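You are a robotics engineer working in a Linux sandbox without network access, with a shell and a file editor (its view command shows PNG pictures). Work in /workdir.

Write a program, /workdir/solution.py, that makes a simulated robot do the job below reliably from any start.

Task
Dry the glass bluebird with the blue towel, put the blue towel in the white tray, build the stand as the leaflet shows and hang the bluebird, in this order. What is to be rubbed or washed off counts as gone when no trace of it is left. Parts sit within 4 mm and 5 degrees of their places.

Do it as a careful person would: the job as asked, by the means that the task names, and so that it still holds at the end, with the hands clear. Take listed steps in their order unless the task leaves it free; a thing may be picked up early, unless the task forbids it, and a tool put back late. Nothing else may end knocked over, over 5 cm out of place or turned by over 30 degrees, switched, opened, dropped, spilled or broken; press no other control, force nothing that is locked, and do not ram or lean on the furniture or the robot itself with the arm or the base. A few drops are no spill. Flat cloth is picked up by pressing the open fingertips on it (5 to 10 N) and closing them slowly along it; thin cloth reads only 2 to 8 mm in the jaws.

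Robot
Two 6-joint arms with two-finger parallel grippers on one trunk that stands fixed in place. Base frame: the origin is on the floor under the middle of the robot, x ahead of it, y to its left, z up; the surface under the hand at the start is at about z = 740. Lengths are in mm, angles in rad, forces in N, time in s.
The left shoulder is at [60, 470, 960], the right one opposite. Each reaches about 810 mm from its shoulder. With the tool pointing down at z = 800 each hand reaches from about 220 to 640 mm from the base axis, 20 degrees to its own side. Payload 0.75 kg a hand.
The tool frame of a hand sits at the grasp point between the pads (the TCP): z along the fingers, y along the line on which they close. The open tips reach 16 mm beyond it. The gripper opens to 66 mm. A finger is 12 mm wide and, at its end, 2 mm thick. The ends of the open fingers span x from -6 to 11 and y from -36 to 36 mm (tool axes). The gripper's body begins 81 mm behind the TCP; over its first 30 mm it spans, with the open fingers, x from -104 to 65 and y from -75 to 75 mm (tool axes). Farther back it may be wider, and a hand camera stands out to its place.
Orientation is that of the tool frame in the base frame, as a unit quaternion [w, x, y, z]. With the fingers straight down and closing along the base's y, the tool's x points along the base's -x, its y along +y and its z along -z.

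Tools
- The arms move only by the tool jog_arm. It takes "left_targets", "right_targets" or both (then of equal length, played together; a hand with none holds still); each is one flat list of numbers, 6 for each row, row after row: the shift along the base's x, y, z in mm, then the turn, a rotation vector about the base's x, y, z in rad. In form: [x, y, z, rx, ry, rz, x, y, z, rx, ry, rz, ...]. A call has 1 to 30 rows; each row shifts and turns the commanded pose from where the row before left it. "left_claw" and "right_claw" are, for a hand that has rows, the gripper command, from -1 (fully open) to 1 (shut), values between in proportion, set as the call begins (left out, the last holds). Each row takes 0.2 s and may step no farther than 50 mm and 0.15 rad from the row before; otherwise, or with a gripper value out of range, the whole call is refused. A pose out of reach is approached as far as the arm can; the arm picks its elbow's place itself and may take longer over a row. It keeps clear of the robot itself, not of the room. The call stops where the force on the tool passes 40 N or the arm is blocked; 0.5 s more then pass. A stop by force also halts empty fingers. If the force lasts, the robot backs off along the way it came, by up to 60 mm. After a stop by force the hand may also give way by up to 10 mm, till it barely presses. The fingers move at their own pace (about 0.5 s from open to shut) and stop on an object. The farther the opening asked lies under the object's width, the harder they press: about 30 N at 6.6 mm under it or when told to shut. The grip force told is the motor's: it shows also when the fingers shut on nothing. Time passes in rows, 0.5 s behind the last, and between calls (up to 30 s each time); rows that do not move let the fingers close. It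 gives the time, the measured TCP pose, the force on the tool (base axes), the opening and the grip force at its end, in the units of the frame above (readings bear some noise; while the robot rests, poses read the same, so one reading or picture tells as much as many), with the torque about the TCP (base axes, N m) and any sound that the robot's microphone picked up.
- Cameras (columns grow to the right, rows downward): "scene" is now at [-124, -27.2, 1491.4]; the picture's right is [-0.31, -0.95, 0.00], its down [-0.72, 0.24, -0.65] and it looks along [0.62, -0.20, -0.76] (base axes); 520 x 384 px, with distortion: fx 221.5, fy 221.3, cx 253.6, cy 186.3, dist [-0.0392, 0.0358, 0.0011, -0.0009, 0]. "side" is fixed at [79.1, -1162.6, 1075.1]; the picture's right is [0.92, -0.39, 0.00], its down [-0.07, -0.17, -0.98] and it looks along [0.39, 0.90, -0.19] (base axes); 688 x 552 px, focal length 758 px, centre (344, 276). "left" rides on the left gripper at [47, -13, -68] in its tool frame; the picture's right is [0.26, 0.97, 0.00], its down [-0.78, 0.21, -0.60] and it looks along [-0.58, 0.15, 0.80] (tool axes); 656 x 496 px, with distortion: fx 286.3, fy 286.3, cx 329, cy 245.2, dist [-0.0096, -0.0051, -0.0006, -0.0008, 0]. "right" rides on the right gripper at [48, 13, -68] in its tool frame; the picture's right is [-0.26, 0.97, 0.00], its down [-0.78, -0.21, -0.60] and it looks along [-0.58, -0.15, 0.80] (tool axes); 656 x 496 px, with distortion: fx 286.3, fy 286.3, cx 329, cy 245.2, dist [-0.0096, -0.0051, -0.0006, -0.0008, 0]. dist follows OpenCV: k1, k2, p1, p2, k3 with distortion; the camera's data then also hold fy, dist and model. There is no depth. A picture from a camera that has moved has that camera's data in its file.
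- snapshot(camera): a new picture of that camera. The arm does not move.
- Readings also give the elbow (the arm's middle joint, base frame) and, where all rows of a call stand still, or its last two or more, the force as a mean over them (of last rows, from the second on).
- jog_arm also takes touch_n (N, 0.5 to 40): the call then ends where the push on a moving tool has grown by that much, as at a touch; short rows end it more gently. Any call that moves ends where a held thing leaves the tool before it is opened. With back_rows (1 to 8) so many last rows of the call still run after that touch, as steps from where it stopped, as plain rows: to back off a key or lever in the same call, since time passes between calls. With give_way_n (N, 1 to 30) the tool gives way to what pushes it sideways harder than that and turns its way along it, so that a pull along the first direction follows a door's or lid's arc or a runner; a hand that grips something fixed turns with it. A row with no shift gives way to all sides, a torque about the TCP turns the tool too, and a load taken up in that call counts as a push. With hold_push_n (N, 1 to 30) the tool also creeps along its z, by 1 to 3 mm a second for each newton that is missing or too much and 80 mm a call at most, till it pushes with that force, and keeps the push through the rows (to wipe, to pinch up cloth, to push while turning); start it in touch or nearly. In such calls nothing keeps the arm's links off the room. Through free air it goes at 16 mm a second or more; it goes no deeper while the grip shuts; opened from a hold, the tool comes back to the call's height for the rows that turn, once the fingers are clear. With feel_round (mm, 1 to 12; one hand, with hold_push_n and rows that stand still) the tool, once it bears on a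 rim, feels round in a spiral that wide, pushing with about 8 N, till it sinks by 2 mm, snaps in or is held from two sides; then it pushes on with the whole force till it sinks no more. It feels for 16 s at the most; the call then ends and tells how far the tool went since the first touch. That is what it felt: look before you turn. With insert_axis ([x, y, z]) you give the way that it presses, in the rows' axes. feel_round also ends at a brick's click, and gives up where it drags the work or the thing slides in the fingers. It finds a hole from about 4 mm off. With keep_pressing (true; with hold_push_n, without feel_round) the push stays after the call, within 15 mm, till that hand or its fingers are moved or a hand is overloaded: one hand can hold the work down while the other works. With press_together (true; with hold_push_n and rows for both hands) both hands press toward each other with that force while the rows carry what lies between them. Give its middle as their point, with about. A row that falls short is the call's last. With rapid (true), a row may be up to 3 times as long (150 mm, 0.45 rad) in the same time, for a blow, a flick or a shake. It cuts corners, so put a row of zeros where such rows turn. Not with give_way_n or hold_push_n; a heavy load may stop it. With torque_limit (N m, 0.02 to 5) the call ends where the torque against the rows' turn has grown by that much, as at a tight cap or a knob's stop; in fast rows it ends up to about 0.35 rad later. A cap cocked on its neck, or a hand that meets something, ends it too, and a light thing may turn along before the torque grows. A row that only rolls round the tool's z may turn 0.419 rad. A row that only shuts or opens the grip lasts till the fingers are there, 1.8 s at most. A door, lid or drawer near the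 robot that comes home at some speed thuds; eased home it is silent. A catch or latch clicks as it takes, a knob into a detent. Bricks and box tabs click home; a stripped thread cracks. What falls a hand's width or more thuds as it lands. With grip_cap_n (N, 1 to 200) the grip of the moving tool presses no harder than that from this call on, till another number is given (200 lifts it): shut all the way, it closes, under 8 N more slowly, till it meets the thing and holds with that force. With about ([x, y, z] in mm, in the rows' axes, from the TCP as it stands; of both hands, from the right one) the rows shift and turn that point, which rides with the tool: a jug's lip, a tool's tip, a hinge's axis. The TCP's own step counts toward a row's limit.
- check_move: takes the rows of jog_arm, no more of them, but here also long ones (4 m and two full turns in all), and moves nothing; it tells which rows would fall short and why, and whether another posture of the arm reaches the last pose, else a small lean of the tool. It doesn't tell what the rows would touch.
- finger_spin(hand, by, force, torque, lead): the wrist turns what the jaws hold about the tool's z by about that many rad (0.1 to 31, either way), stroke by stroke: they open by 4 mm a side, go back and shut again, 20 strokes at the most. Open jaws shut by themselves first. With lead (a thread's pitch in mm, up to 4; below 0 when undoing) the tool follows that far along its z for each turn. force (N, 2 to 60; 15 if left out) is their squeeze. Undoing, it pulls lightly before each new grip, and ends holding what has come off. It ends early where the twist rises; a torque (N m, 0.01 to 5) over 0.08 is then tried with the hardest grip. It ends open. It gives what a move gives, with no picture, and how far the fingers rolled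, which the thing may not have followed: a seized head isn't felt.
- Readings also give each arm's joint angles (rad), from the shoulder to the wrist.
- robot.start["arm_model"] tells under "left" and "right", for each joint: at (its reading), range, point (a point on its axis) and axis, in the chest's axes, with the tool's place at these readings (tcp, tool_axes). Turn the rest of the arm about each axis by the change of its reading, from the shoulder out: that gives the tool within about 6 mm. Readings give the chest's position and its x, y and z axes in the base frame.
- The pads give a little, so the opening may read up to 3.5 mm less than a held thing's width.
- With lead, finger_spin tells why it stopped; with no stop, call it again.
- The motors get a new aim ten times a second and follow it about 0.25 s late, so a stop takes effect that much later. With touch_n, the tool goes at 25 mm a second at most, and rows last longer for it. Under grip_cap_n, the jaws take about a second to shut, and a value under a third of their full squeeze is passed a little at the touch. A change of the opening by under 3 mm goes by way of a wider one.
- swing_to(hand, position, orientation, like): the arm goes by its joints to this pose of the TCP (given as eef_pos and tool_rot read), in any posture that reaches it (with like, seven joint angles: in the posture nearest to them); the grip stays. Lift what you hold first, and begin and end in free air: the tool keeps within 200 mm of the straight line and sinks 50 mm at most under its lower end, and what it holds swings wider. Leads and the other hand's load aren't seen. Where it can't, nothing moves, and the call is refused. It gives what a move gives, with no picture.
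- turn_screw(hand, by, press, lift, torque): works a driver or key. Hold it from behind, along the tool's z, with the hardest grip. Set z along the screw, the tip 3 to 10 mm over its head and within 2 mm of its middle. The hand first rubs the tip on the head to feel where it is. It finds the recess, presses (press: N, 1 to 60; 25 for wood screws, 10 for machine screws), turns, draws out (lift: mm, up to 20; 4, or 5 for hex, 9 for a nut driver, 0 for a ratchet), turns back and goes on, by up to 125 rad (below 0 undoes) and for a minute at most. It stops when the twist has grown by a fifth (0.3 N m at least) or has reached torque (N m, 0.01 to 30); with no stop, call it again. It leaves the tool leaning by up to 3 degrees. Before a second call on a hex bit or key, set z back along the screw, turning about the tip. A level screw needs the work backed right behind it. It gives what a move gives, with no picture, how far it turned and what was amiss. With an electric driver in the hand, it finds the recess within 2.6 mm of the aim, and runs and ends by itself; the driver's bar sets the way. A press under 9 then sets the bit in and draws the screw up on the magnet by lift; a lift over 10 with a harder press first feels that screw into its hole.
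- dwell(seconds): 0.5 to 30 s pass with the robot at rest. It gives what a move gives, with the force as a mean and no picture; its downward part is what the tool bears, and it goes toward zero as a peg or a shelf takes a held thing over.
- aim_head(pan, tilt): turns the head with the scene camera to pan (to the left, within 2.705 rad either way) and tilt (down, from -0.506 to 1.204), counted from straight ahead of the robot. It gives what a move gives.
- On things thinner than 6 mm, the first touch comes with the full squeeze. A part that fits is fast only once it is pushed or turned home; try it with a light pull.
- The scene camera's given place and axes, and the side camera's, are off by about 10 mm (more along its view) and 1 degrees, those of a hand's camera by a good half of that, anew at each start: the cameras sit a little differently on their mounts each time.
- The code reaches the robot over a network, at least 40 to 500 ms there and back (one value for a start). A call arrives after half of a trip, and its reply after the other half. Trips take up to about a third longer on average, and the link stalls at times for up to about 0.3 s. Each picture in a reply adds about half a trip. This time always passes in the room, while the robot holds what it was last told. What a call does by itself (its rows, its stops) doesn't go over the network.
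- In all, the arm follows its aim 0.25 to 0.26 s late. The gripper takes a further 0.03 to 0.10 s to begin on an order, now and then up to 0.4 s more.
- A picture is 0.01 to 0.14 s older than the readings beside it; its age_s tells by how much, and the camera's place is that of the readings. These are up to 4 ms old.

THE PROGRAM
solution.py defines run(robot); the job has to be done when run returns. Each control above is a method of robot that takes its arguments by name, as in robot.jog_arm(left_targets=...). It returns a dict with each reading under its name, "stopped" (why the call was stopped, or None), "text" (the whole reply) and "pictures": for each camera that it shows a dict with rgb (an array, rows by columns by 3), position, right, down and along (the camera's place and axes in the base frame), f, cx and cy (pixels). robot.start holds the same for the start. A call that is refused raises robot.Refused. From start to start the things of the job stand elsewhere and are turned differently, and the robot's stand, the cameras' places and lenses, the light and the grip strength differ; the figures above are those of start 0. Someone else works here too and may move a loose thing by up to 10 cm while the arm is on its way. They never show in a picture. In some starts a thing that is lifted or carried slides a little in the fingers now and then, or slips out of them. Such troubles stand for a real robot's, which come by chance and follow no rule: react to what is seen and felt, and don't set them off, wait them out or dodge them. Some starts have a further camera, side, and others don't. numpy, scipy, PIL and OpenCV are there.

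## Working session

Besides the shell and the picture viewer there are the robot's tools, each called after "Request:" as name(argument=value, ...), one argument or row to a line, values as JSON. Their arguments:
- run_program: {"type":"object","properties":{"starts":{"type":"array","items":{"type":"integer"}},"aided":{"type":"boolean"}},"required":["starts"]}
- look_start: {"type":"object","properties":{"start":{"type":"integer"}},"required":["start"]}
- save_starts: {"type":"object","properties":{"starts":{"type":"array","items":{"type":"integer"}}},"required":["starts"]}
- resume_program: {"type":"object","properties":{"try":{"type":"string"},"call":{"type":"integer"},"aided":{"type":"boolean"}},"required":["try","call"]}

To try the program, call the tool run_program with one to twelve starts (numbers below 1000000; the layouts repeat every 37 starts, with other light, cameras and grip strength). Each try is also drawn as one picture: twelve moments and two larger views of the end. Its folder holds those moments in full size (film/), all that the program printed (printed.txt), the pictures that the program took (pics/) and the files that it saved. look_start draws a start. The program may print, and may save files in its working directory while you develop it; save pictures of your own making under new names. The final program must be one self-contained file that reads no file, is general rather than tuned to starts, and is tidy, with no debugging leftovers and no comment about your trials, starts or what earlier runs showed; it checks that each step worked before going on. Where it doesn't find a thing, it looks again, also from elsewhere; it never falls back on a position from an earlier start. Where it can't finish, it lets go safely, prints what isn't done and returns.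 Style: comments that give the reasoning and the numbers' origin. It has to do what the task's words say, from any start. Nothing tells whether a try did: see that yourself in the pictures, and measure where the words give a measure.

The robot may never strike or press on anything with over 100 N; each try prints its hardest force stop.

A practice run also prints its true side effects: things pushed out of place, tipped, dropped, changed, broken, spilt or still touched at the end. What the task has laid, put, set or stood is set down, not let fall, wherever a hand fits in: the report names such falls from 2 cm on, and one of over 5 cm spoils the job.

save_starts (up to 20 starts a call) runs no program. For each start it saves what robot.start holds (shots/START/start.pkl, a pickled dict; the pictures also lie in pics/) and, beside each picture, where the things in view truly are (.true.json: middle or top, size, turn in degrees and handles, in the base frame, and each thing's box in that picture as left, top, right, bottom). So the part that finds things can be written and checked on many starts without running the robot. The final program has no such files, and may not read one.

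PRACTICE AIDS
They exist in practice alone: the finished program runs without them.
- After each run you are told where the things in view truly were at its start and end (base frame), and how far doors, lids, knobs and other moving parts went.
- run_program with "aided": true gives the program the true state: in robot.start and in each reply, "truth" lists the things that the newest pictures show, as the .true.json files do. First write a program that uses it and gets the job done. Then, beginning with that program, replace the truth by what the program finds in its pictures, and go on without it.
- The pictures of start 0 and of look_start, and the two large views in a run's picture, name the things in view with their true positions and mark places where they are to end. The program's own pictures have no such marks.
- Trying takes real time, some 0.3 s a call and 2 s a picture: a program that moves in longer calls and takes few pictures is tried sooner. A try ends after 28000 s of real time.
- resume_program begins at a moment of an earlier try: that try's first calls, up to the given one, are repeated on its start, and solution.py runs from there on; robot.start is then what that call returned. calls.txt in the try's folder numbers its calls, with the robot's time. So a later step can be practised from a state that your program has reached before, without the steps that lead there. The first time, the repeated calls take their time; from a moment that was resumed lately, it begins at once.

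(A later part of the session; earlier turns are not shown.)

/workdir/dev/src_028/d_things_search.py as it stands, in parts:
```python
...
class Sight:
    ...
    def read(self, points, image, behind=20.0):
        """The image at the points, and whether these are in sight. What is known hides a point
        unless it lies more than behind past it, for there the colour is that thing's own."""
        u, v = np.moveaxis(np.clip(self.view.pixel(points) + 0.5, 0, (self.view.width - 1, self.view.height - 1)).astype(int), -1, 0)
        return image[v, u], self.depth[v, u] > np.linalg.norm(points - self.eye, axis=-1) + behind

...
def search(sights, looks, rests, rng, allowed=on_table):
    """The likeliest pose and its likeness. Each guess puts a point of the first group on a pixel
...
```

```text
truly, at the start (base frame, mm): blue towel middle [383.0, 50.0, 748.0], its own corners [[316.0, 131.0, 746.0], [316.0, -32.0, 750.0], [455.0, -21.0, 748.0], [455.0, 121.0, 755.0]], 83% lying open; glass bluebird middle [491.0, 220.0, 787.0], turned -90.0 degrees; dish top [383.0, -220.0, 744.0], turned -82.0 degrees; slate stand base middle [532.0, 8.0, 757.0], turned 89.0 degrees; brass upright middle [595.0, -180.0, 847.0], turned -90.0 degrees; brass upright middle [595.0, -230.0, 847.0], turned -90.0 degrees; oak cross bar middle [434.0, -399.0, 748.0], turned -12.0 degrees; brass hook middle [420.0, -389.0, 755.0], turned -19.0 degrees; mailer left front ear middle [344.0, -779.0, 741.0], turned to -0.0 degrees (shut 90.0, open 0.0); mailer left wall top middle [440.0, -723.0, 741.0], turned to 0.0 degrees (shut 90.0, open 0.0); mailer left inner wall middle [440.0, -683.0, 741.0], turned to 0.0 degrees (shut 90.0, open 0.0); mailer left outer wall middle [440.0, -764.0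, 741.0], turned to -0.0 degrees (shut 90.0, open 0.0); heart case middle [375.0, -555.0, 748.0], turned -90.0 degrees; wax pot middle [470.0, -555.0, 748.0], turned -90.0 degrees; mailer front wall middle [343.0, -900.0, 741.0], turned to -0.0 degrees (shut 90.0, open 0.0); mailer left back ear middle [535.0, -779.0, 741.0], turned to 0.0 degrees (shut 90.0, open 0.0)
truly, at the end (base frame, mm): blue towel middle [384.0, -209.0, 760.0], its own corners [[344.0, -276.0, 785.0], [438.0, -276.0, 757.0], [424.0, -156.0, 802.0], [344.0, -146.0, 784.0]], 45% lying open; glass bluebird middle [419.0, -4.0, 867.0], turned 172.0 degrees; dish top [383.0, -220.0, 744.0], turned -82.0 degrees; slate stand base middle [411.0, -37.0, 757.0], turned 173.0 degrees; brass upright middle [337.0, -27.0, 847.0], turned -51.0 degrees; brass upright middle [486.0, -45.0, 847.0], turned -141.0 degrees; oak cross bar middle [412.0, -35.0, 938.0], turned 173.0 degrees; brass hook middle [415.0, -17.0, 943.0], turned 173.0 degrees; heart case middle [375.0, -555.0, 748.0], turned -90.0 degrees; wax pot middle [470.0, -555.0, 748.0], turned -90.0 degrees; mailer left inner wall middle [440.0, -683.0, 741.0], turned to 0.0 degrees (shut 90.0, open 0.0); mailer left wall top middle [440.0, -723.0, 741.0], turned to 0.0 degrees (shut 90.0, open 0.0); mailer left front ear middle [344.0, -779.0, 741.0], turned to -0.0 degrees (shut 90.0, open 0.0); mailer left outer wall middle [440.0, -764.0, 741.0], turned to -0.0 degrees (shut 90.0, open 0.0); buffer middle [560.0, -555.0, 748.0], turned -90.0 degrees; mailer left back ear middle [535.0, -779.0, 741.0], turned to 0.0 degrees (shut 90.0, open 0.0)
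truly, parts that move: mailer left front ear turns from 90 (shut) to 0 (open) degrees: -0 at the start, -0 to -0 on the way, -0 at the end; mailer left wall top turns from 90 (shut) to 0 (open) degrees: 0 at the start, 0 to 0 on the way, 0 at the end; mailer left inner wall turns from 90 (shut) to 0 (open) degrees: 0 at the start, 0 to 0 on the way, 0 at the end; mailer left outer wall turns from 90 (shut) to 0 (open) degrees: -0 at the start, -0 to -0 on the way, -0 at the end; mailer front wall turns from 90 (shut) to 0 (open) degrees: -0 at the start, -0 to -0 on the way, -0 at the end; mailer left back ear turns from 90 (shut) to 0 (open) degrees: 0 at the start, 0 to 0 on the way, 0 at the end
clock 856.8 looks 101

start 286: the program ran to its end; ended at 836 s after 429 calls; force stops 0; side effects: none; picture: runs/029_start286/film.png
truly, at the start (base frame, mm): blue towel middle [383.0, 50.0, 748.0], its own corners [[316.0, 131.0, 746.0], [316.0, -32.0, 750.0], [455.0, -20.0, 748.0], [455.0, 121.0, 755.0]], 83% lying open; glass bluebird middle [491.0, 220.0, 787.0], turned -90.0 degrees; dish top [380.0, -246.0, 744.0], turned -86.0 degrees; slate stand base middle [571.0, 39.0, 757.0], turned -68.0 degrees; brass upright middle [595.0, -180.0, 847.0], turned -90.0 degrees; brass upright middle [595.0, -230.0, 847.0], turned -90.0 degrees; oak cross bar middle [732.0, -371.0, 748.0], turned -95.0 degrees; brass hook middle [503.0, -320.0, 746.0], turned -36.0 degrees; mailer left outer wall middle [440.0, -764.0, 741.0], turned to -0.0 degrees (shut 90.0, open 0.0); mailer left wall top middle [440.0, -723.0, 741.0], turned to 0.0 degrees (shut 90.0, open 0.0); mailer left front ear middle [345.0, -778.0, 741.0], turned to -0.0 degrees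 (shut 90.0, open 0.0); mailer left inner wall middle [440.0, -683.0, 741.0], turned to 0.0 degrees (shut 90.0, open 0.0); mailer left back ear middle [535.0, -778.0, 741.0], turned to 0.0 degrees (shut 90.0, open 0.0); mailer middle [440.0, -900.0, 741.0], turned -90.0 degrees; mailer front wall middle [344.0, -900.0, 741.0], turned to -0.0 degrees (shut 90.0, open 0.0); mailer back wall middle [537.0, -900.0, 741.0], turned to -0.0 degrees (shut 90.0, open 0.0)
truly, at the end (base frame, mm): blue towel middle [394.0, -226.0, 756.0], its own corners [[316.0, -252.0, 762.0], [464.0, -283.0, 766.0], [434.0, -150.0, 745.0], [336.0, -177.0, 770.0]], 51% lying open; glass bluebird middle [382.0, 10.0, 867.0], turned -136.0 degrees; dish top [380.0, -246.0, 744.0], turned -86.0 degrees; slate stand base middle [403.0, -15.0, 757.0], turned -137.0 degrees; brass upright middle [348.0, -66.0, 847.0], turned -46.0 degrees; brass upright middle [457.0, 37.0, 847.0], turned -58.0 degrees; oak cross bar middle [402.0, -13.0, 938.0], turned -137.0 degrees; brass hook middle [389.0, 0.0, 943.0], turned -137.0 degrees; heart case middle [375.0, -555.0, 748.0], turned -90.0 degrees; wax pot middle [470.0, -555.0, 748.0], turned -90.0 degrees; mailer left inner wall middle [440.0, -683.0, 741.0], turned to 0.0 degrees (shut 90.0, open 0.0); mailer left wall top middle [440.0, -723.0, 741.0], turned to 0.0 degrees (shut 90.0, open 0.0); mailer left front ear middle [345.0, -778.0, 741.0], turned to -0.0 degrees (shut 90.0, open 0.0); mailer left outer wall middle [440.0, -764.0, 741.0], turned to -0.0 degrees (shut 90.0, open 0.0); buffer middle [560.0, -555.0, 748.0], turned -90.0 degrees; white tray middle [380.0, -246.0, 752.0], turned -86.0 degrees
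truly, parts that move: mailer left outer wall turns from 90 (shut) to 0 (open) degrees: -0 at the start, -0 to -0 on the way, -0 at the end; mailer left wall top turns from 90 (shut) to 0 (open) degrees: 0 at the start, 0 to 0 on the way, 0 at the end; mailer left front ear turns from 90 (shut) to 0 (open) degrees: -0 at the start, -0 to -0 on the way, -0 at the end; mailer left inner wall turns from 90 (shut) to 0 (open) degrees: 0 at the start, 0 to 0 on the way, 0 at the end; mailer left back ear turns from 90 (shut) to 0 (open) degrees: 0 at the start, 0 to 0 on the way, 0 at the end; mailer front wall turns from 90 (shut) to 0 (open) degrees: -0 at the start, -0 to -0 on the way, -0 at the end; mailer back wall turns from 90 (shut) to 0 (open) degrees: -0 at the start, -0 to -0 on the way, -0 at the end; mailer left lid wing turns from 90 (shut) to 0 (open) degrees: 0 at the start, 0 to 0 on the way, 0 at the end
Trouble: the left arm was stopped: stopped in row 1 (left hand): the held thing left the tool; the commanded pose is now the measured one
Trouble: the left arm was stopped: stopped in row 1 (left hand): the held thing left the tool; the commanded pose is now the measured one
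clock 836.2 looks 105

start 287: the program ran to its end; ended at 868 s after 448 calls; force stops 0; side effects: none; picture: runs/029_start287/film.png
truly, at the start (base frame, mm): blue towel middle [383.0, 50.0, 748.0], its own corners [[316.0, 131.0, 746.0], [316.0, -32.0, 750.0], [455.0, -21.0, 748.0], [455.0, 121.0, 755.0]], 83% lying open; glass bluebird middle [491.0, 220.0, 787.0], turned -90.0 degrees; dish top [375.0, -163.0, 744.0], turned -92.0 degrees; slate stand base middle [551.0, 4.0, 757.0], turned -97.0 degrees; brass upright middle [595.0, -180.0, 847.0], turned -90.0 degrees; brass upright middle [595.0, -230.0, 847.0], turned -90.0 degrees; oak cross bar middle [540.0, -272.0, 748.0], turned -85.0 degrees; brass hook middle [594.0, -318.0, 746.0], turned -126.0 degrees; white tray middle [375.0, -163.0, 752.0], turned -92.0 degrees
truly, at the end (base frame, mm): blue towel middle [380.0, -179.0, 763.0], its own corners [[317.0, -241.0, 758.0], [434.0, -249.0, 762.0], [443.0, -114.0, 777.0], [351.0, -123.0, 811.0]], 47% lying open; glass bluebird middle [507.0, 5.0, 867.0], turned -100.0 degrees; dish top [375.0, -163.0, 744.0], turned -92.0 degrees; slate stand base middle [540.0, -3.0, 757.0], turned -99.0 degrees; brass upright middle [527.0, -77.0, 847.0], turned -144.0 degrees; brass upright middle [551.0, 71.0, 847.0], turned -82.0 degrees; oak cross bar middle [538.0, -2.0, 938.0], turned -99.0 degrees; brass hook middle [520.0, 1.0, 943.0], turned -99.0 degrees; heart case middle [375.0, -555.0, 748.0], turned -90.0 degrees; wax pot middle [470.0, -555.0, 748.0], turned -90.0 degrees; mailer left inner wall middle [440.0, -683.0, 741.0], turned to 0.0 degrees (shut 90.0, open 0.0); mailer left wall top middle [440.0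, -723.0, 741.0], turned to 0.0 degrees (shut 90.0, open 0.0); mailer left front ear middle [344.0, -779.0, 741.0], turned to -0.0 degrees (shut 90.0, open 0.0); mailer left outer wall middle [440.0, -764.0, 741.0], turned to -0.0 degrees (shut 90.0, open 0.0); buffer middle [560.0, -555.0, 748.0], turned -90.0 degrees
truly, parts that move: mailer left inner wall turns from 90 (shut) to 0 (open) degrees: 0 at the start, 0 to 0 on the way, 0 at the end; mailer left wall top turns from 90 (shut) to 0 (open) degrees: 0 at the start, 0 to 0 on the way, 0 at the end; mailer left front ear turns from 90 (shut) to 0 (open) degrees: -0 at the start, -0 to -0 on the way, -0 at the end; mailer left outer wall turns from 90 (shut) to 0 (open) degrees: -0 at the start, -0 to -0 on the way, -0 at the end; mailer left back ear turns from 90 (shut) to 0 (open) degrees: 0 at the start, 0 to 0 on the way, 0 at the end; mailer front wall turns from 90 (shut) to 0 (open) degrees: -0 at the start, -0 to -0 on the way, -0 at the end; light switch rocker turns from -7 (shut) to 7 (open) degrees: 7 at the start, 7 to 7 on the way, 7 at the end; mailer left lid wing turns from 90 (shut) to 0 (open) degrees: 0 at the start, 0 to 0 on the way, 0 at the end
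Trouble: the bar slipped out of the right hand
Trouble: the hook has shifted under the fingers
Trouble: the bird and the hook could not be seen together
clock 867.7 looks 116

start 288: the program ran to its end; ended at 770 s after 390 calls; force stops 0; side effects: none; picture: runs/029_start288/film.png
truly, at the start (base frame, mm): blue towel middle [333.0, 0.0, 748.0], its own corners [[266.0, 81.0, 746.0], [266.0, -82.0, 750.0], [405.0, -71.0, 748.0], [405.0, 71.0, 755.0]], 83% lying open; glass bluebird middle [441.0, 170.0, 787.0], turned -90.0 degrees; dish top [364.0, -218.0, 744.0], turned 10.0 degrees; slate stand base middle [510.0, 14.0, 757.0], turned -85.0 degrees; brass upright middle [545.0, -230.0, 847.0], turned -90.0 degrees; brass upright middle [545.0, -280.0, 847.0], turned -90.0 degrees; oak cross bar middle [537.0, -438.0, 748.0], turned -46.0 degrees; brass hook middle [618.0, -366.0, 746.0], turned -107.0 degrees; mailer left inner wall middle [390.0, -733.0, 741.0], turned to 0.0 degrees (shut 90.0, open 0.0); mailer left wall top middle [390.0, -773.0, 741.0], turned to 0.0 degrees (shut 90.0, open 0.0); mailer left front ear middle [294.0, -829.0, 741.0], turned to -0.0 degrees (shut 90.0, open 0.0); heart case middle [325.0, -605.0, 748.0], turned -90.0 degrees; mailer left outer wall middle [390.0, -814.0, 741.0], turned to -0.0 degrees (shut 90.0, open 0.0); wax pot middle [420.0, -605.0, 748.0], turned -90.0 degrees; mailer left back ear middle [485.0, -829.0, 741.0], turned to 0.0 degrees (shut 90.0, open 0.0); buffer middle [510.0, -605.0, 748.0], turned -90.0 degrees
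truly, at the end (base frame, mm): blue towel middle [358.0, -217.0, 758.0], its own corners [[367.0, -229.0, 803.0], [405.0, -231.0, 779.0], [403.0, -182.0, 752.0], [315.0, -188.0, 779.0]], 25% lying open; glass bluebird middle [354.0, 67.0, 867.0], turned -161.0 degrees; dish top [364.0, -218.0, 744.0], turned 10.0 degrees; slate stand base middle [361.0, 33.0, 757.0], turned -163.0 degrees; brass upright middle [289.0, 13.0, 847.0], turned 30.0 degrees; brass upright middle [433.0, 56.0, 847.0], turned -58.0 degrees; oak cross bar middle [360.0, 36.0, 938.0], turned 17.0 degrees; brass hook middle [355.0, 54.0, 942.0], turned -163.0 degrees; heart case middle [325.0, -605.0, 748.0], turned -90.0 degrees; wax pot middle [420.0, -605.0, 748.0], turned -90.0 degrees; mailer left inner wall middle [390.0, -733.0, 741.0], turned to 0.0 degrees (shut 90.0, open 0.0); buffer middle [510.0, -605.0, 748.0], turned -90.0 degrees; mailer left wall top middle [390.0, -773.0, 741.0], turned to 0.0 degrees (shut 90.0, open 0.0); mailer left front ear middle [294.0, -829.0, 741.0], turned to -0.0 degrees (shut 90.0, open 0.0); mailer left outer wall middle [390.0, -814.0, 741.0], turned to -0.0 degrees (shut 90.0, open 0.0)
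truly, parts that move: mailer left inner wall turns from 90 (shut) to 0 (open) degrees: 0 at the start, 0 to 0 on the way, 0 at the end; mailer left wall top turns from 90 (shut) to 0 (open) degrees: 0 at the start, 0 to 0 on the way, 0 at the end; mailer left front ear turns from 90 (shut) to 0 (open) degrees: -0 at the start, -0 to -0 on the way, -0 at the end; mailer left outer wall turns from 90 (shut) to 0 (open) degrees: -0 at the start, -0 to -0 on the way, -0 at the end; mailer left back ear turns from 90 (shut) to 0 (open) degrees: 0 at the start, 0 to 0 on the way, 0 at the end; mailer left lid wing turns from 90 (shut) to 0 (open) degrees: 0 at the start, 0 to 0 on the way, 0 at the end
Trouble: the left arm was stopped: stopped in row 1 (left hand): the held thing left the tool; the commanded pose is now the measured one
clock 769.8 looks 97

start 289: the program ran to its end; ended at 1057 s after 510 calls; force stops 0; side effects: none; picture: runs/029_start289/film.png
truly, at the start (base frame, mm): blue towel middle [333.0, 0.0, 748.0], its own corners [[266.0, 81.0, 746.0], [266.0, -82.0, 750.0], [405.0, -71.0, 748.0], [405.0, 71.0, 755.0]], 83% lying open; glass bluebird middle [441.0, 170.0, 787.0], turned -90.0 degrees; dish top [394.0, -360.0, 744.0], turned 79.0 degrees; slate stand base middle [484.0, -87.0, 757.0], turned 77.0 degrees; brass upright middle [545.0, -230.0, 847.0], turned -90.0 degrees; brass upright middle [545.0, -280.0, 847.0], turned -90.0 degrees; oak cross bar middle [667.0, -319.0, 748.0], turned -41.0 degrees; brass hook middle [644.0, -328.0, 746.0], turned -156.0 degrees; white tray middle [394.0, -360.0, 752.0], turned 79.0 degrees; bluebird stand leaflet middle [716.0, 9.0, 873.0], turned -99.0 degrees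; wax pot middle [420.0, -605.0, 748.0], turned -90.0 degrees; heart case middle [325.0, -605.0, 748.0], turned -90.0 degrees; buffer middle [510.0, -605.0, 748.0], turned -90.0 degrees
truly, at the end (base frame, mm): blue towel middle [398.0, -388.0, 760.0], its own corners [[332.0, -350.0, 778.0], [355.0, -401.0, 781.0], [430.0, -451.0, 762.0], [456.0, -348.0, 745.0]], 33% lying open; glass bluebird middle [370.0, -90.0, 867.0], turned 146.0 degrees; dish top [394.0, -360.0, 744.0], turned 79.0 degrees; slate stand base middle [349.0, -116.0, 757.0], turned 147.0 degrees; brass upright middle [286.0, -75.0, 847.0], turned -62.0 degrees; brass upright middle [413.0, -156.0, 847.0], turned -163.0 degrees; oak cross bar middle [350.0, -114.0, 938.0], turned -33.0 degrees; brass hook middle [360.0, -98.0, 943.0], turned 147.0 degrees; heart case middle [325.0, -605.0, 748.0], turned -90.0 degrees; wax pot middle [420.0, -605.0, 748.0], turned -90.0 degrees; mailer left inner wall middle [390.0, -733.0, 741.0], turned to 0.0 degrees (shut 90.0, open 0.0); buffer middle [510.0, -605.0, 748.0], turned -90.0 degrees; white tray middle [394.0, -360.0, 752.0], turned 79.0 degrees; mailer left wall top middle [390.0, -773.0, 741.0], turned to 0.0 degrees (shut 90.0, open 0.0); mailer left front ear middle [294.0, -829.0, 741.0], turned to -0.0 degrees (shut 90.0, open 0.0); mailer left outer wall middle [390.0, -814.0, 741.0], turned to -0.0 degrees (shut 90.0, open 0.0)
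truly, parts that move: mailer left inner wall turns from 90 (shut) to 0 (open) degrees: 0 at the start, 0 to 0 on the way, 0 at the end; mailer left wall top turns from 90 (shut) to 0 (open) degrees: 0 at the start, 0 to 0 on the way, 0 at the end; mailer left front ear turns from 90 (shut) to 0 (open) degrees: -0 at the start, -0 to -0 on the way, -0 at the end; mailer left outer wall turns from 90 (shut) to 0 (open) degrees: -0 at the start, -0 to -0 on the way, -0 at the end; mailer left back ear turns from 90 (shut) to 0 (open) degrees: 0 at the start, 0 to 0 on the way, 0 at the end; mailer left lid wing turns from 90 (shut) to 0 (open) degrees: 0 at the start, 0 to 0 on the way, 0 at the end
Trouble: the right arm was stopped: stopped in row 1 (right hand): the held thing left the tool; the commanded pose is now the measured one
Trouble: the bird slipped out of the left hand
Trouble: the jaws read 28.5 mm on the bird
Trouble: the bird slipped out of the left hand
Trouble: the jaws read 0.0 mm on the bird
clock 1057.2 looks 132

start 290: the program ran to its end; ended at 867 s after 412 calls; force stops 0; side effects: none; picture: runs/029_start290/film.png
truly, at the start (base frame, mm): blue towel middle [383.0, 50.0, 748.0], its own corners [[316.0, 131.0, 746.0], [316.0, -32.0, 750.0], [455.0, -20.0, 748.0], [455.0, 121.0, 755.0]], 83% lying open; glass bluebird middle [491.0, 220.0, 787.0], turned -90.0 degrees; dish top [398.0, -193.0, 744.0], turned -86.0 degrees; slate stand base middle [541.0, 73.0, 757.0], turned 75.0 degrees; brass upright middle [595.0, -180.0, 847.0], turned -90.0 degrees; brass upright middle [595.0, -230.0, 847.0], turned -90.0 degrees; oak cross bar middle [531.0, -265.0, 748.0], turned -77.0 degrees; brass hook middle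 [541.0, -215.0, 754.0], turned -41.0 degrees; mailer left front ear middle [345.0, -778.0, 741.0], turned to -0.0 degrees (shut 90.0, open 0.0); mailer left inner wall middle [440.0, -683.0, 741.0], turned to 0.0 degrees (shut 90.0, open 0.0); mailer left wall top middle [440.0, -723.0, 741.0], turned to 0.0 degrees (shut 90.0, open 0.0); mailer left outer wall middle [440.0, -764.0, 741.0], turned to -0.0 degrees (shut 90.0, open 0.0); heart case middle [375.0, -555.0, 748.0], turned -90.0 degrees; wax pot middle [470.0, -555.0, 748.0], turned -90.0 degrees; mailer front wall middle [344.0, -900.0, 741.0], turned to -0.0 degrees (shut 90.0, open 0.0); mailer left back ear middle [535.0, -778.0, 741.0], turned to 0.0 degrees (shut 90.0, open 0.0)
truly, at the end (base frame, mm): blue towel middle [395.0, -186.0, 756.0], its own corners [[444.0, -240.0, 766.0], [449.0, -119.0, 770.0], [350.0, -151.0, 788.0], [329.0, -236.0, 752.0]], 46% lying open; glass bluebird middle [426.0, 25.0, 867.0], turned 172.0 degrees; dish top [398.0, -193.0, 744.0], turned -86.0 degrees; slate stand base middle [418.0, -7.0, 757.0], turned 174.0 degrees; brass upright middle [343.0, 2.0, 847.0], turned -51.0 degrees; brass upright middle [492.0, -15.0, 847.0], turned -140.0 degrees; oak cross bar middle [418.0, -6.0, 938.0], turned 174.0 degrees; brass hook middle [421.0, 13.0, 943.0], turned 173.0 degrees; heart case middle [375.0, -555.0, 748.0], turned -90.0 degrees; wax pot middle [470.0, -555.0, 748.0], turned -90.0 degrees; mailer left inner wall middle [440.0, -683.0, 741.0], turned to 0.0 degrees (shut 90.0, open 0.0); mailer left wall top middle [440.0, -723.0, 741.0], turned to 0.0 degrees (shut 90.0, open 0.0); mailer left front ear middle [345.0, -778.0, 741.0], turned to -0.0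 degrees (shut 90.0, open 0.0); mailer left outer wall middle [440.0, -764.0, 741.0], turned to -0.0 degrees (shut 90.0, open 0.0); buffer middle [560.0, -555.0, 748.0], turned -90.0 degrees; mailer left back ear middle [535.0, -778.0, 741.0], turned to 0.0 degrees (shut 90.0, open 0.0)
truly, parts that move: mailer left front ear turns from 90 (shut) to 0 (open) degrees: -0 at the start, -0 to -0 on the way, -0 at the end; mailer left inner wall turns from 90 (shut) to 0 (open) degrees: 0 at the start, 0 to 0 on the way, 0 at the end; mailer left wall top turns from 90 (shut) to 0 (open) degrees: 0 at the start, 0 to 0 on the way, 0 at the end; mailer left outer wall turns from 90 (shut) to 0 (open) degrees: -0 at the start, -0 to -0 on the way, -0 at the end; mailer front wall turns from 90 (shut) to 0 (open) degrees: -0 at the start, -0 to -0 on the way, -0 at the end; mailer left back ear turns from 90 (shut) to 0 (open) degrees: 0 at the start, 0 to 0 on the way, 0 at the end
clock 866.5 looks 108
```

```bash
cd /workdir; for s in 289 286 288; do echo == $s; grep -n "TROUBLE\|REPLY\|^ *[0-9]* *[0-9]* mount\|^ *[0-9]* *[0-9]* stow\|^ *[0-9]* *[0-9]* wipe\|wet_panes" runs/029_start$s/trace.txt | cut -c1-260; done
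```

```text
== 289
26:   76  15 wipe 5.00
62:  191  22 wet_panes -> 0 21s
63:  191  22 stow_towel
75:  227  25       REPLY clock: 227.0 left_eef_pos: [296.0, 397.3, 1049.7] left_tool_rot: [-0.003, 0.014, 1.0, -0.019] left_wrist_force: [1.9, -0.7, 1.2] left_mean force: [2.3, -0.32, -0.04] left_wrist_torque: [0.02, 0.09, 0.01] left_finger_gap: 64.3 left_gras
76:  227  25       TROUBLE the right arm was stopped: stopped in row 1 (right hand): the held thing left the tool; the commanded pose is now the measured one
79:  232  25 stow_towel
129:  343  35 mount first upright
178:  476  49 mount second upright
220:  560  60 mount bar
315:  708  84 mount hook
376:  790  97 mount bird
390:  827 102   REPLY clock: 827.0 left_eef_pos: [394.8, 76.6, 853.7] left_tool_rot: [-0.113, 0.436, 0.831, -0.326] left_wrist_force: [9.7, -6.7, -2.4] left_wrist_torque: [-0.12, 0.05, 0.08] left_finger_gap: 0.1 left_grasp_force: 25.8 left_joint angles: [0.618
391:  827 102   TROUBLE the bird slipped out of the left hand
393:  827 102 mount bird
420:  880 111     TROUBLE the jaws read 28.5 mm on the bird
423:  885 111 mount bird
437:  920 116   REPLY clock: 920.5 left_eef_pos: [416.6, 70.3, 802.0] left_tool_rot: [0.017, 0.972, -0.234, -0.01] left_wrist_force: [-4.7, 5.7, 0.5] left_wrist_torque: [-0.31, -0.12, 0.03] left_finger_gap: 0.1 left_grasp_force: 25.8 left_joint angles: [0.827,
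438:  920 116   TROUBLE the bird slipped out of the left hand
440:  920 116 mount bird
452:  962 122     TROUBLE the jaws read 0.0 mm on the bird
455:  969 122 mount bird
== 286
26:   58  15 wipe 5.00
62:  173  22 wet_panes -> 0 24s
63:  173  22 stow_towel
112:  294  32 mount first upright
156:  392  43 mount second upright
198:  468  54 mount bar
257:  564  69 mount hook
336:  682  87 mount bird
344:  714  91     REPLY clock: 714.0 left_eef_pos: [463.5, 205.6, 806.2] left_tool_rot: [-0.012, 0.988, 0.01, -0.155] left_wrist_force: [0.5, -0.4, -0.4] left_mean force: [1.93, -1.36, 2.13] left_wrist_torque: [0.13, 0.04, -0.04] left_finger_gap: 0.0 left_gras
345:  714  91     TROUBLE the left arm was stopped: stopped in row 1 (left hand): the held thing left the tool; the commanded pose is now the measured one
348:  718  91 mount bird
357:  739  95     REPLY clock: 738.6 left_eef_pos: [466.7, 193.3, 803.8] left_tool_rot: [-0.158, 0.044, 0.986, 0.021] left_wrist_force: [-4.0, 2.4, -0.7] left_mean force: [1.09, -0.13, 1.74] left_wrist_torque: [-0.18, -0.16, 0.03] left_finger_gap: 0.0 left_gra
358:  739  95     TROUBLE the left arm was stopped: stopped in row 1 (left hand): the held thing left the tool; the commanded pose is now the measured one
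361:  744  95 mount bird
== 288
26:   67  15 wipe 5.00
38:   94  18       REPLY clock: 93.9 left_eef_pos: [337.6, 2.4, 757.1] left_tool_rot: [-0.01, -0.018, 1.0, 0.003] left_wrist_force: [-4.3, 6.9, 0.7] left_mean force: [-0.08, -0.34, 15.8] left_wrist_torque: [-0.28, -0.18, -0.01] left_finger_gap: 8.7 left_grasp_
39:   94  18       TROUBLE the left arm was stopped: stopped in row 1 (left hand): the held thing left the tool; the commanded pose is now the measured one
42:  101  18 wipe 5.00
81:  209  26 wet_panes -> 0 26s
82:  209  26 stow_towel
135:  357  39 mount first upright
176:  444  50 mount second upright
223:  528  62 mount bar
281:  621  76 mount hook
333:  687  87 mount bird
```

```bash
cd /workdir && awk '/mount bird/{f=1} f' runs/029_start289/trace.txt | cut -c1-200 | head -120
```

```text
  790  97 mount bird
  790  97   locate bird
  801  98     fit bird 0.83/248/2 d0.1/0.0
  801  98   choose bird <2.92,L,18> at [ 14.8 -24.8  16.8] way [ 0.  -0.2 -1. ] close [-1.  0.  0.] slant 0.00
  801  98   take L bird 18
  806  99     fit bird 1.00/235/1 d0.1/0.0
  808 100     fit bird 0.98/233/0 d0.0/0.0
  812 101     fit bird 0.98/233/2 d0.0/0.0
  818 101     line miss [-0.1  0.1 -2.8] F [ 9. -6. -7.] gap 44.3
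  820 101     line miss [-1.5  0.6 -3.8] F [ 4. -4. -8.] gap 44.3
  820 101     check_hold L
  820 102       fit_hold L .
  820 102         fit bird 0.96/216/13 d2.1/2.6
  820 102   best_goal L G12:0.0 -> (362,-94,873;147) 0s
  827 102   REPLY clock: 827.0 left_eef_pos: [394.8, 76.6, 853.7] left_tool_rot: [-0.113, 0.436, 0.831, -0.326] left_wrist_force: [9.7, -6.7, -2.4] left_wrist_torque: [-0.12, 0.05, 0.08] left_finger_g
  827 102   TROUBLE the bird slipped out of the left hand
  827 102 recover
  827 102 mount bird
  827 102   locate bird
  832 103       fit base 0.99/175/1 d0.0/0.0
  832 103       fit bar 0.90/72/1 d0.6/0.1
  832 103       NOFIT hook 0.44/52/1 d0.1/0.4
  832 103       NOFIT bird 0.09/248/11 d15.5/19.1
  837 104       fit base 0.92/157/0 d0.0/0.0
  837 104       fit bar 0.66/108/0 d0.1/0.1
  837 104       fit hook 0.78/40/0 d0.1/0.2
  837 104       NOFIT bird 0.10/245/7 d11.7/20.7
  842 105       fit base 1.00/167/0 d0.0/0.0
  842 105       fit bar 0.76/98/1 d0.1/0.1
  842 105       fit hook 0.51/39/2 d0.1/0.8
  842 105       NOFIT bird 0.04/248/3 d10.5/10.2
  842 105     seated bird -> False 22s
  856 107     fit bird 0.95/281/1 d2.5/1.8
  856 107   locate bird
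  861 108     fit bird 0.79/228/1 d0.3/0.0
  861 108   choose bird <6.78,L,286> at [ 0.4 41.4 17. ] way [ 0.  0. -1.] close [-1.  -0.2  0. ] slant 0.00
  861 108   take L bird 286
  869 109     NOFIT bird 0.99/142/3 d0.9/0.0
  869 109     NOFIT bird 0.21/118/0 d4.4/4.7
  869 109     fit bird 0.99/142/3 d0.9/0.0
  872 110     NOFIT bird 0.98/136/0 d0.0/0.0
  872 110     NOFIT bird 0.18/117/0 d4.9/0.5
  872 110     fit bird 0.98/136/0 d0.0/0.0
  876 111     fit bird 0.96/130/0 d0.1/0.0
  880 111     TROUBLE the jaws read 28.5 mm on the bird
  880 111 recover
  883 111   line miss [-1.1  1.1 -4.5] F [ 3. -3. -7.] gap 42.7
  885 111 mount bird
  885 111   locate bird
  890 112     fit bird 0.94/247/3 d0.2/0.1
  890 112   choose bird <7.08,L,284> at [ 2.1 34.6 17. ] way [ 0.  0. -1.] close [1.  0.2 0. ] slant 0.00
  890 112   take L bird 284
  901 113     fit bird 0.98/191/5 d0.3/0.1
  903 114     fit bird 0.99/188/1 d0.0/0.0
  907 115     fit bird 0.99/182/1 d0.0/0.0
  915 115     line miss [-1.6  1.5 -5.6] F [ 3. -4. -8.] gap 27.2
  918 115     line miss [-4.7 -0.6 -5.7] F [ 0.  0. -8.] gap 27.2
  918 115     check_hold L
  918 116       fit_hold L .
  918 116         fit bird 0.93/136/37 d14.0/22.2
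  918 116   best_goal L G12:0.0 -> (361,-94,873;147) 0s
  920 116   REPLY clock: 920.5 left_eef_pos: [416.6, 70.3, 802.0] left_tool_rot: [0.017, 0.972, -0.234, -0.01] left_wrist_force: [-4.7, 5.7, 0.5] left_wrist_torque: [-0.31, -0.12, 0.03] left_finger_ga
  920 116   TROUBLE the bird slipped out of the left hand
  920 116 recover
  920 116 mount bird
  920 116   locate bird
  931 118     fit bird 0.94/470/1 d1.7/0.5
  931 118   locate bird
  939 119     fit bird 0.97/246/0 d0.2/0.0
  939 119   choose bird <6.42,L,102> at [-22.1  11.8  16.2] way [-0.3  0.  -0.9] close [0. 1. 0.] slant 0.00
  939 119   take L bird 102
  949 120     NOFIT bird 0.97/157/0 d0.1/0.0
  949 120     NOFIT bird 0.20/193/0 d6.5/2.4
  949 120     fit bird 0.97/157/0 d0.1/0.0
  952 121     fit bird 0.95/146/0 d0.0/0.0
  956 122     fit bird 0.96/144/1 d0.1/0.0
  962 122     TROUBLE the jaws read 0.0 mm on the bird
  962 122 recover
  966 122   line miss [-0.5  2.6 -5.3] F [ 1. -1. -8.] gap 14.2
  969 122 mount bird
  969 122   locate bird
  973 123     NOFIT bird 0.11/245/1 d0.1/0.0
  973 123     fit bird 0.94/243/0 d1.6/0.1
  973 123   choose bird <3.40,L,18> at [ 14.8 -24.8  16.8] way [ 0.  -0.2 -1. ] close [-1.  0.  0.] slant 0.00
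  973 123   take L bird 18
  980 124     fit bird 0.97/237/1 d0.8/0.1
  982 125     fit bird 0.99/235/1 d0.1/0.0
  986 126     fit bird 0.97/233/1 d0.0/0.0
  993 126     line miss [-1.4  2.  -4.8] F [ 4. -6. -9.] gap 44.1
  995 126     line miss [ 0.5  0.8 -3.6] F [ 4. -5. -8.] gap 44.1
  995 126     check_hold L
  995 127       fit_hold L .
  995 127         fit bird 0.95/214/10 d2.2/2.2
  995 127   best_goal L G12:0.0 -> (361,-94,873;147) 0s
 1005 127   check_hold L
 1005 128     fit_hold L .
 1005 128       fit bird 0.88/216/8 d1.0/2.2
 1010 128   line miss [ 0.5 -0.6 -1.8] F [-13.  10.   5.] gap 44.0
 1010 128   line_up L . 170 0.80
 1015 129     fit base 0.96/25/0 d0.0/0.0
 1015 129     fit second upright 0.71/59/0 d0.0/0.0
 1015 129     fit bar 0.94/69/0 d0.0/0.1
 1015 129     fit hook 0.98/59/1 d0.1/0.4
 1015 129     fit bird 0.88/106/10 d0.2/0.1
 1022 130     fit base 0.87/132/0 d0.0/0.0
 1022 130     fit first upright 0.91/55/0 d0.0/0.0
 1022 130     NOFIT second upright 0.49/65/1 d0.0/0.0
 1022 130     fit bar 0.89/92/2 d0.2/0.1
 1022 130     fit hook 0.89/64/1 d0.1/0.4
 1022 130     fit bird 0.70/88/0 d0.1/0.0
 1022 131   fit base 0.62/37/3 d0.0/0.0
 1022 131   fit first upright 1.00/37/0 d0.0/0.0
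 1022 131   fit second upright 0.52/25/1 d0.0/0.0
 1022 131   NOFIT bar 0.34/68/1 d0.1/0.0
 1022 131   NOFIT hook 0.42/52/1 d0.0/0.1
 1022 131   fit bird 0.87/216/1 d0.1/0.1
 1024 131   line miss [ 1.   0.4 -1.4] F [ 12. -10.  -8.] gap 44.0
 1026 131   line miss [-0.1  0.9 -4.1] F [ 3. -3.  1.] gap 44.0
 1028 131   line miss [ 1.  -0.   2.9] F [-12.  11.   4.] gap 44.0
 1030 131   line miss [ 3.  -0.8  5. ] F [-8.  7.  7.] gap 44.0
```

```bash
cd /workdir && for s in 287 270; do echo == $s; awk '/mount bird/{f=1} f' runs/029_start$s/trace.txt | cut -c1-160 | grep -v "line miss" | head -75; done
```

```text
== 287
  768  99 mount bird
  768  99   locate bird
  772 100     fit bird 1.00/247/0 d0.0/0.0
  772 100   choose bird <2.32,L,22> at [ 14.8 -26.5  17. ] way [ 0.  0. -1.] close [-1.  0.  0.] slant 0.00
  772 100   take L bird 22
  778 101     fit bird 0.99/237/2 d0.1/0.0
  780 102     fit bird 0.98/235/0 d0.0/0.0
  782 103     fit bird 0.96/235/1 d0.0/0.0
  788 103     check_hold L
  788 104       fit_hold L .
  788 104         fit bird 0.95/214/11 d2.1/2.4
  788 104   best_goal L G12:0.0 -> (515,8,873;-98) 0s
  798 104   check_hold L
  798 105     fit_hold L .
  798 105       fit bird 0.95/212/0 d0.1/0.1
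  800 105   line_up L . 170 0.80
  805 106     fit base 0.95/38/0 d0.0/0.0
  805 106     fit first upright 0.94/62/0 d0.0/0.0
  805 106     NOFIT second upright 1.00/11/0 d0.0/0.1
  805 106     fit bar 0.88/106/3 d0.9/0.2
  805 106     fit hook 0.94/63/1 d0.1/0.3
  805 106     fit_hold L . 0.65
  805 106       NOFIT bird 0.53/19/0 d0.8/1.0
  809 107     fit base 0.89/179/2 d0.1/0.0
  809 107     fit first upright 0.93/55/0 d0.0/0.0
  809 107     fit second upright 0.68/62/1 d0.0/0.1
  809 107     fit bar 0.85/96/1 d0.1/0.1
  809 107     fit hook 0.95/58/1 d0.1/0.1
  809 107     fit_hold L . 0.65
  813 108     fit base 0.78/60/0 d0.0/0.0
  813 108     fit first upright 0.93/56/0 d0.0/0.0
  813 108     fit bar 0.73/41/0 d0.0/0.0
  813 108     fit hook 0.95/43/2 d0.1/0.1
  813 108     fit_hold L . 0.65
  816 109     fit base 0.95/150/0 d0.0/0.0
  816 109     fit first upright 0.95/65/0 d0.0/0.0
  816 109     fit second upright 0.86/42/0 d0.0/0.0
  816 109     fit bar 0.76/46/0 d0.0/0.0
  816 109     fit hook 0.93/59/2 d0.1/0.3
  816 109     fit_hold L . 0.65
  819 110     fit base 0.97/40/0 d0.0/0.0
  819 110     NOFIT first upright 0.88/8/0 d0.0/0.0
  819 110     fit second upright 0.92/60/1 d0.1/0.0
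  819 110     fit bar 0.82/78/0 d0.0/0.0
  819 110     fit hook 0.96/49/0 d0.0/0.1
  819 110     fit_hold L . 0.65
  819 110     TROUBLE the bird and the hook could not be seen together
  819 110 recover
  823 110 mount bird
  823 110   locate base
  828 111     fit base 0.97/163/1 d0.0/0.0
  828 111   best_goal L G12:0.0 -> (515,8,873;-98) 0s
  830 111   check_hold L
  830 112     fit_hold L .
  830 112       fit bird 0.95/213/0 d0.0/0.1
  832 112   line_up L . 170 0.80
  836 113     fit base 0.86/74/1 d0.0/0.0
  836 113     fit first upright 0.92/66/0 d0.0/0.0
  836 113     fit second upright 1.00/30/0 d0.0/0.0
  836 113     fit bar 0.92/105/0 d0.0/0.0
  836 113     fit hook 0.94/53/0 d0.0/0.2
  836 113     fit bird 0.89/70/2 d0.2/0.1
  842 114     fit base 0.92/59/1 d0.1/0.0
  842 114     fit first upright 0.86/44/0 d0.0/0.0
  842 114     fit bar 0.52/52/1 d0.1/0.1
  842 114     fit hook 0.81/63/2 d0.0/0.1
  842 114     fit bird 0.95/97/7 d0.1/0.1
  842 115   NOFIT base 0.14/22/0 d0.0/0.0
  842 115   fit first upright 1.00/43/0 d0.0/0.0
  842 115   fit second upright 1.00/29/0 d0.0/0.0
  842 115   NOFIT bar 0.41/63/1 d0.0/0.0
  842 115   fit hook 0.60/48/0 d0.0/0.2
  842 115   fit bird 0.95/214/0 d0.0/0.0
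  850 115   let_go L (0,-28,-78;0) . hook
  853 115   locate bird
== 270
  870 108 mount bird
  870 108   locate bird
  878 109     fit bird 0.98/248/0 d0.0/0.0
  878 109   choose bird <2.89,L,18> at [ 14.8 -24.8  16.8] way [ 0.  -0.2 -1. ] close [-1.  0.  0.] slant 0.00
  878 109   take L bird 18
  883 110     fit bird 0.99/228/2 d0.1/0.0
  885 111     fit bird 0.98/228/1 d0.0/0.0
  888 112     fit bird 0.98/228/1 d0.0/0.0
  895 112     check_hold L
  895 113       fit_hold L .
  895 113         fit bird 0.98/210/1 d2.6/0.5
  895 113   best_goal L G12:0.0 -> (451,92,873;-100) 0s
  905 113   check_hold L
  905 114     fit_hold L .
  905 114       fit bird 0.93/209/1 d3.9/6.6
  908 114   line_up L . 170 0.80
  914 115     fit base 0.98/100/1 d0.0/0.0
  914 115     fit first upright 0.93/54/0 d0.0/0.0
  914 115     fit bar 0.80/71/3 d0.9/0.4
  914 115     fit hook 0.83/63/1 d0.1/0.1
  914 115     fit_hold L . 0.65
  917 116     fit base 0.93/112/1 d0.0/0.0
  917 116     fit first upright 0.76/58/0 d0.0/0.0
  917 116     fit bar 0.85/62/1 d0.2/0.2
  917 116     fit hook 0.92/64/1 d0.0/0.1
  917 116     fit_hold L . 0.65
  922 117     fit base 1.00/13/1 d0.0/0.0
  922 117     fit first upright 0.98/51/0 d0.0/0.0
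  922 117     fit bar 0.90/79/4 d0.2/0.1
  922 117     fit hook 0.84/63/0 d0.1/0.1
  922 117     fit_hold L . 0.65
  925 118     fit base 0.88/103/0 d0.0/0.0
  925 118     fit first upright 0.84/63/0 d0.0/0.0
  925 118     fit second upright 0.96/23/0 d0.0/0.0
  925 118     fit bar 0.75/96/1 d0.3/0.2
  925 118     fit hook 0.87/45/1 d0.1/0.1
  925 118     fit_hold L . 0.65
  928 119     fit base 0.89/46/0 d0.0/0.0
  928 119     fit first upright 0.88/52/0 d0.0/0.0
  928 119     NOFIT second upright 0.27/11/0 d0.0/0.0
  928 119     fit bar 0.86/102/2 d0.1/0.1
  928 119     fit hook 0.87/61/0 d0.0/0.1
  928 119     fit_hold L . 0.65
  928 119     TROUBLE the bird and the hook could not be seen together
  928 119 recover
  933 119 mount bird
  933 119   locate base
  940 120     fit base 0.98/121/0 d0.0/0.0
  940 120   best_goal L G12:0.0 -> (439,94,873;-100) 0s
  942 120   check_hold L
  942 121     fit_hold L .
  942 121       fit bird 0.96/210/0 d0.2/0.4
  944 121   line_up L . 170 0.80
  948 122     NOFIT base 0.00/8/0 d0.0/0.0
  948 122     NOFIT second upright 0.00/26/0 d0.0/0.0
  948 122     fit bar 0.83/12/0 d0.0/0.0
  948 122     fit hook 1.00/25/1 d0.0/0.1
  948 122     fit bird 0.72/193/9 d0.2/0.2
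  955 123     fit base 0.53/34/0 d0.0/0.0
  955 123     fit first upright 0.77/48/1 d0.0/0.0
  955 123     fit second upright 0.84/55/3 d0.0/0.0
  955 123     fit bar 0.84/110/2 d0.1/0.0
  955 123     fit hook 0.75/52/0 d0.1/0.1
  955 123     fit bird 0.93/129/1 d0.1/0.1
  955 124   fit base 0.88/57/1 d0.0/0.0
  955 124   fit first upright 0.89/38/0 d0.0/0.0
  955 124   fit second upright 1.00/34/0 d0.0/0.0
  955 124   NOFIT bar 0.49/61/0 d0.1/0.0
  955 124   NOFIT hook 0.49/51/0 d0.0/0.1
  955 124   fit bird 0.95/210/0 d0.0/0.1
  964 124   let_go L (0,-28,-78;0) . hook
  968 124   locate bird
  977 125       fit base 0.93/185/1 d0.0/0.0
  977 125       NOFIT bar 0.48/93/0 d0.1/0.0
  977 125       NOFIT hook 0.32/38/1 d0.0/0.2
```

```bash
cd /workdir && awk '/mount bird/{f=1} f' runs/029_start286/trace.txt | cut -c1-180 | head -42; sed -n 26,44p runs/029_start288/trace.txt | cut -c1-200;  sed -n 63,80p runs/029_start289/trace.txt | cut -c1-200
```

```text
  682  87 mount bird
  682  87   locate bird
  699  88     fit bird 0.97/248/2 d0.1/0.0
  699  88   choose bird <3.90,L,12> at [ 14.8 -29.6  18.6] way [ 0.  -0.3 -0.9] close [1. 0. 0.] slant 0.00
  699  88   take L bird 12
  703  89     fit bird 0.91/183/1 d0.1/0.0
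  705  90     fit bird 0.92/178/0 d0.0/0.0
  708  91     fit bird 0.93/174/0 d0.0/0.0
  714  91     REPLY clock: 714.0 left_eef_pos: [463.5, 205.6, 806.2] left_tool_rot: [-0.012, 0.988, 0.01, -0.155] left_wrist_force: [0.5, -0.4, -0.4] left_mean force: [1.93, -1.36,
  714  91     TROUBLE the left arm was stopped: stopped in row 1 (left hand): the held thing left the tool; the commanded pose is now the measured one
  714  91 recover
  717  91   line miss [ 1.7  1.1 -0.8] F [-12.   6.   1.] gap 14.0
  718  91 mount bird
  718  91   locate bird
  722  92     NOFIT bird 0.19/248/3 d0.0/0.0
  722  92     fit bird 0.85/247/1 d4.5/3.3
  722  92   choose bird <4.43,L,14> at [ 14.8 -23.1  16.2] way [ 0.  -0.3 -0.9] close [-1.  0.  0.] slant 0.00
  722  92   take L bird 14
  730  93     fit bird 0.99/236/0 d0.1/0.0
  732  94     fit bird 0.99/235/1 d0.1/0.0
  735  95     fit bird 0.97/232/0 d0.1/0.0
  739  95     REPLY clock: 738.6 left_eef_pos: [466.7, 193.3, 803.8] left_tool_rot: [-0.158, 0.044, 0.986, 0.021] left_wrist_force: [-4.0, 2.4, -0.7] left_mean force: [1.09, -0.13,
  739  95     TROUBLE the left arm was stopped: stopped in row 1 (left hand): the held thing left the tool; the commanded pose is now the measured one
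  739  95 recover
  742  95   line miss [ 0.1  2.2 -4.1] F [-10.   6.   1.] gap 13.9
  744  95 mount bird
  744  95   locate bird
  748  96     NOFIT bird 0.20/247/1 d0.1/0.0
  748  96     fit bird 0.97/248/0 d1.5/0.8
  748  96   choose bird <4.72,L,16> at [ 14.8 -31.7  18.1] way [ 0.  -0.2 -1. ] close [1. 0. 0.] slant 0.00
  748  96   take L bird 16
  757  97     fit bird 0.98/185/2 d1.1/0.1
  759  98     fit bird 0.94/181/0 d0.1/0.0
  762  99     fit bird 0.92/179/0 d0.1/0.0
  770  99     line miss [-0.9  0.7 -5.8] F [ 2. -2. -8.] gap 44.1
  772  99     line miss [-0.3 -0.5 -2.9] F [ 9. -7. -5.] gap 44.1
  772  99     check_hold L
  772 100       fit_hold L .
  772 100         fit bird 0.90/171/15 d2.4/2.6
  772 100   best_goal L G12:0.0 -> (384,3,873;-136) 0s
  785 100   check_hold L
  785 101     fit_hold L .
   67  15 wipe 5.00
   67  15   locate bird
   73  16     fit bird 0.99/248/1 d0.4/0.1
   73  16   locate towel
   78  17     spot_towel . -> True 0s
   78  17     cloth 21392 outside 1.000 [  7.5 219.6  -0.1]
   78  17   choose towel <1.66,L,1> at [-3.5  0.  20. ] way [ 0.  0. -1.] close [-0. -1.  0.] slant 0.00
   78  17   take L towel 1
   78  17     pinch L (-4,0,20;-0)
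   85  18       line miss [0.1 1.  2. ] F [-1.  0.  7.] gap 65.8
   87  18       press moved [ 0.1  0.1 -0.1] F [ 3. -5. 14.]
   89  18       press moved [0. 0. 0.] F [-1.  2. 15.]
   94  18       REPLY clock: 93.9 left_eef_pos: [337.6, 2.4, 757.1] left_tool_rot: [-0.01, -0.018, 1.0, 0.003] left_wrist_force: [-4.3, 6.9, 0.7] left_mean force: [-0.08, -0.34, 15.8] left_wrist_torqu
   94  18       TROUBLE the left arm was stopped: stopped in row 1 (left hand): the held thing left the tool; the commanded pose is now the measured one
   94  18 recover
   97  18   line miss [-0.5  0.8 -5.6] F [-0. -0. -7.] gap 7.7
  101  18 wipe 5.00
  101  18   locate bird
  106  19     NOFIT bird 0.87/248/1 d0.2/0.0
  191  22 stow_towel
  191  22   locate tray
  196  23     fit tray 1.00/86/0 d0.2/0.0
  196  23   locate towel
  207  24     spot_towel . -> True 0s
  207  24     cloth 14384 outside 1.000 [-322.9 -132.5   -0.1]
  207  24   choose towel <1.58,R,0> at [ 3.5 -0.  20. ] way [ 0.  0. -1.] close [0. 1. 0.] slant 0.00
  207  24   take R towel 0
  207  24     pinch R (4,0,20;180)
  217  25       line miss [-0.2  0.1  3.2] F [1. 3. 8.] gap 65.9
  219  25       press moved [-0.1 -0.2 -0.2] F [ 2.  3. 13.]
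  221  25       press moved [0. 0. 0.] F [ 0.  1. 14.]
  227  25       REPLY clock: 227.0 left_eef_pos: [296.0, 397.3, 1049.7] left_tool_rot: [-0.003, 0.014, 1.0, -0.019] left_wrist_force: [1.9, -0.7, 1.2] left_mean force: [2.3, -0.32, -0.04] left_wrist_t
  227  25       TROUBLE the right arm was stopped: stopped in row 1 (right hand): the held thing left the tool; the commanded pose is now the measured one
  227  25 recover
  230  25   line miss [-1.2 -1.3 -4.7] F [ 0.  1. -8.] gap 8.1
  232  25 stow_towel
  232  25   locate tray
```

```bash
cd /workdir && cat > /tmp/st.py <<'EOF'
import glob,re,collections
import numpy as np
rows=[]
for f in sorted(glob.glob('runs/0[12]*/trace.txt')):
    n=int(f.split('/')[1][:3])
    if n<18: continue
    L=open(f).read().split('\n')
    for i,l in enumerate(L):
        m=re.search(r'choose bird <[\d.]+,(\w),(\d+)> at \[(.*?)\] way \[(.*?)\]',l)
        if m and 'take' in L[i+1]:
            out='?'
            for l2 in L[i+2:i+25]:
                if 'TROUBLE' in l2: out='FAIL '+l2.split('TROUBLE')[1][:60]; break
                if 'best_goal' in l2: out='ok'; break
            k=int(m.group(2)); 
            rows.append((k,m.group(4),out,f.split('/')[1]))
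c=collections.defaultdict(list)
for k,w,o,f in rows: c[(k//2, re.sub(' +',' ',w))].append((o,f))
for k in sorted(c):
    print(k, sum(o=='ok' for o,_ in c[k]), '/', len(c[k]), [(o[:50],f) for o,f in c[k] if o!='ok'])
EOF
python3 /tmp/st.py; grep -c "could not be seen together" runs/02[0-9]*/trace.txt | grep -v ":0"; grep -h "could not be seen" runs/02*/trace.txt | sed 's/.*TROUBLE//' | sort | uniq -c
```

```text
(0, ' 0. -0.5 -0.9') 1 / 1 []
(1, ' 0. -0.3 -0.9') 1 / 1 []
(2, ' 0. -0.2 -1. ') 3 / 3 []
(3, ' 0. 0. -1.') 5 / 5 []
(5, ' 0. -0.5 -0.9') 1 / 1 []
(6, ' 0. -0.3 -0.9') 0 / 1 [('FAIL  the left arm was stopped: stopped in row 1 (', '029_start286')]
(7, ' 0. -0.3 -0.9') 3 / 5 [('FAIL  the left arm was stopped: stopped in row 1 (', '021_start236'), ('FAIL  the left arm was stopped: stopped in row 1 (', '029_start286')]
(8, ' 0. -0.2 -1. ') 6 / 6 []
(9, ' 0. -0.2 -1. ') 49 / 49 []
(10, ' 0. 0. -1.') 1 / 1 []
(11, ' 0. 0. -1.') 14 / 14 []
(16, ' 0. 0.5 -0.9') 1 / 1 []
(51, '-0.3 0. -0.9') 0 / 1 [('FAIL  the jaws read 0.0 mm on the bird', '029_start289')]
(54, ' 0. 0. -1.') 0 / 1 [('FAIL  the jaws read 0.0 mm on the bird', '020_start192')]
(56, ' 0.2 0. -1. ') 1 / 1 []
(142, ' 0. 0. -1.') 1 / 1 []
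(143, ' 0. 0. -1.') 0 / 1 [('FAIL  the jaws read 28.5 mm on the bird', '029_start289')]
(230, ' 0. 0. -1.') 0 / 2 [('FAIL  the bird is not where it was', '020_start192'), ('FAIL  the bird is not where it was', '020_start192')]
(239, ' 0.1 0.6 -0.8') 1 / 1 []
runs/020_start195/trace.txt:1
runs/024_start46/trace.txt:1
runs/026_start237/trace.txt:3
runs/028_start275/trace.txt:3
runs/029_start270/trace.txt:1
runs/029_start287/trace.txt:1
      2  the bird and the hook could not be seen together
      3  the hook and the bar could not be seen together
      5  the second upright and the base could not be seen together
```

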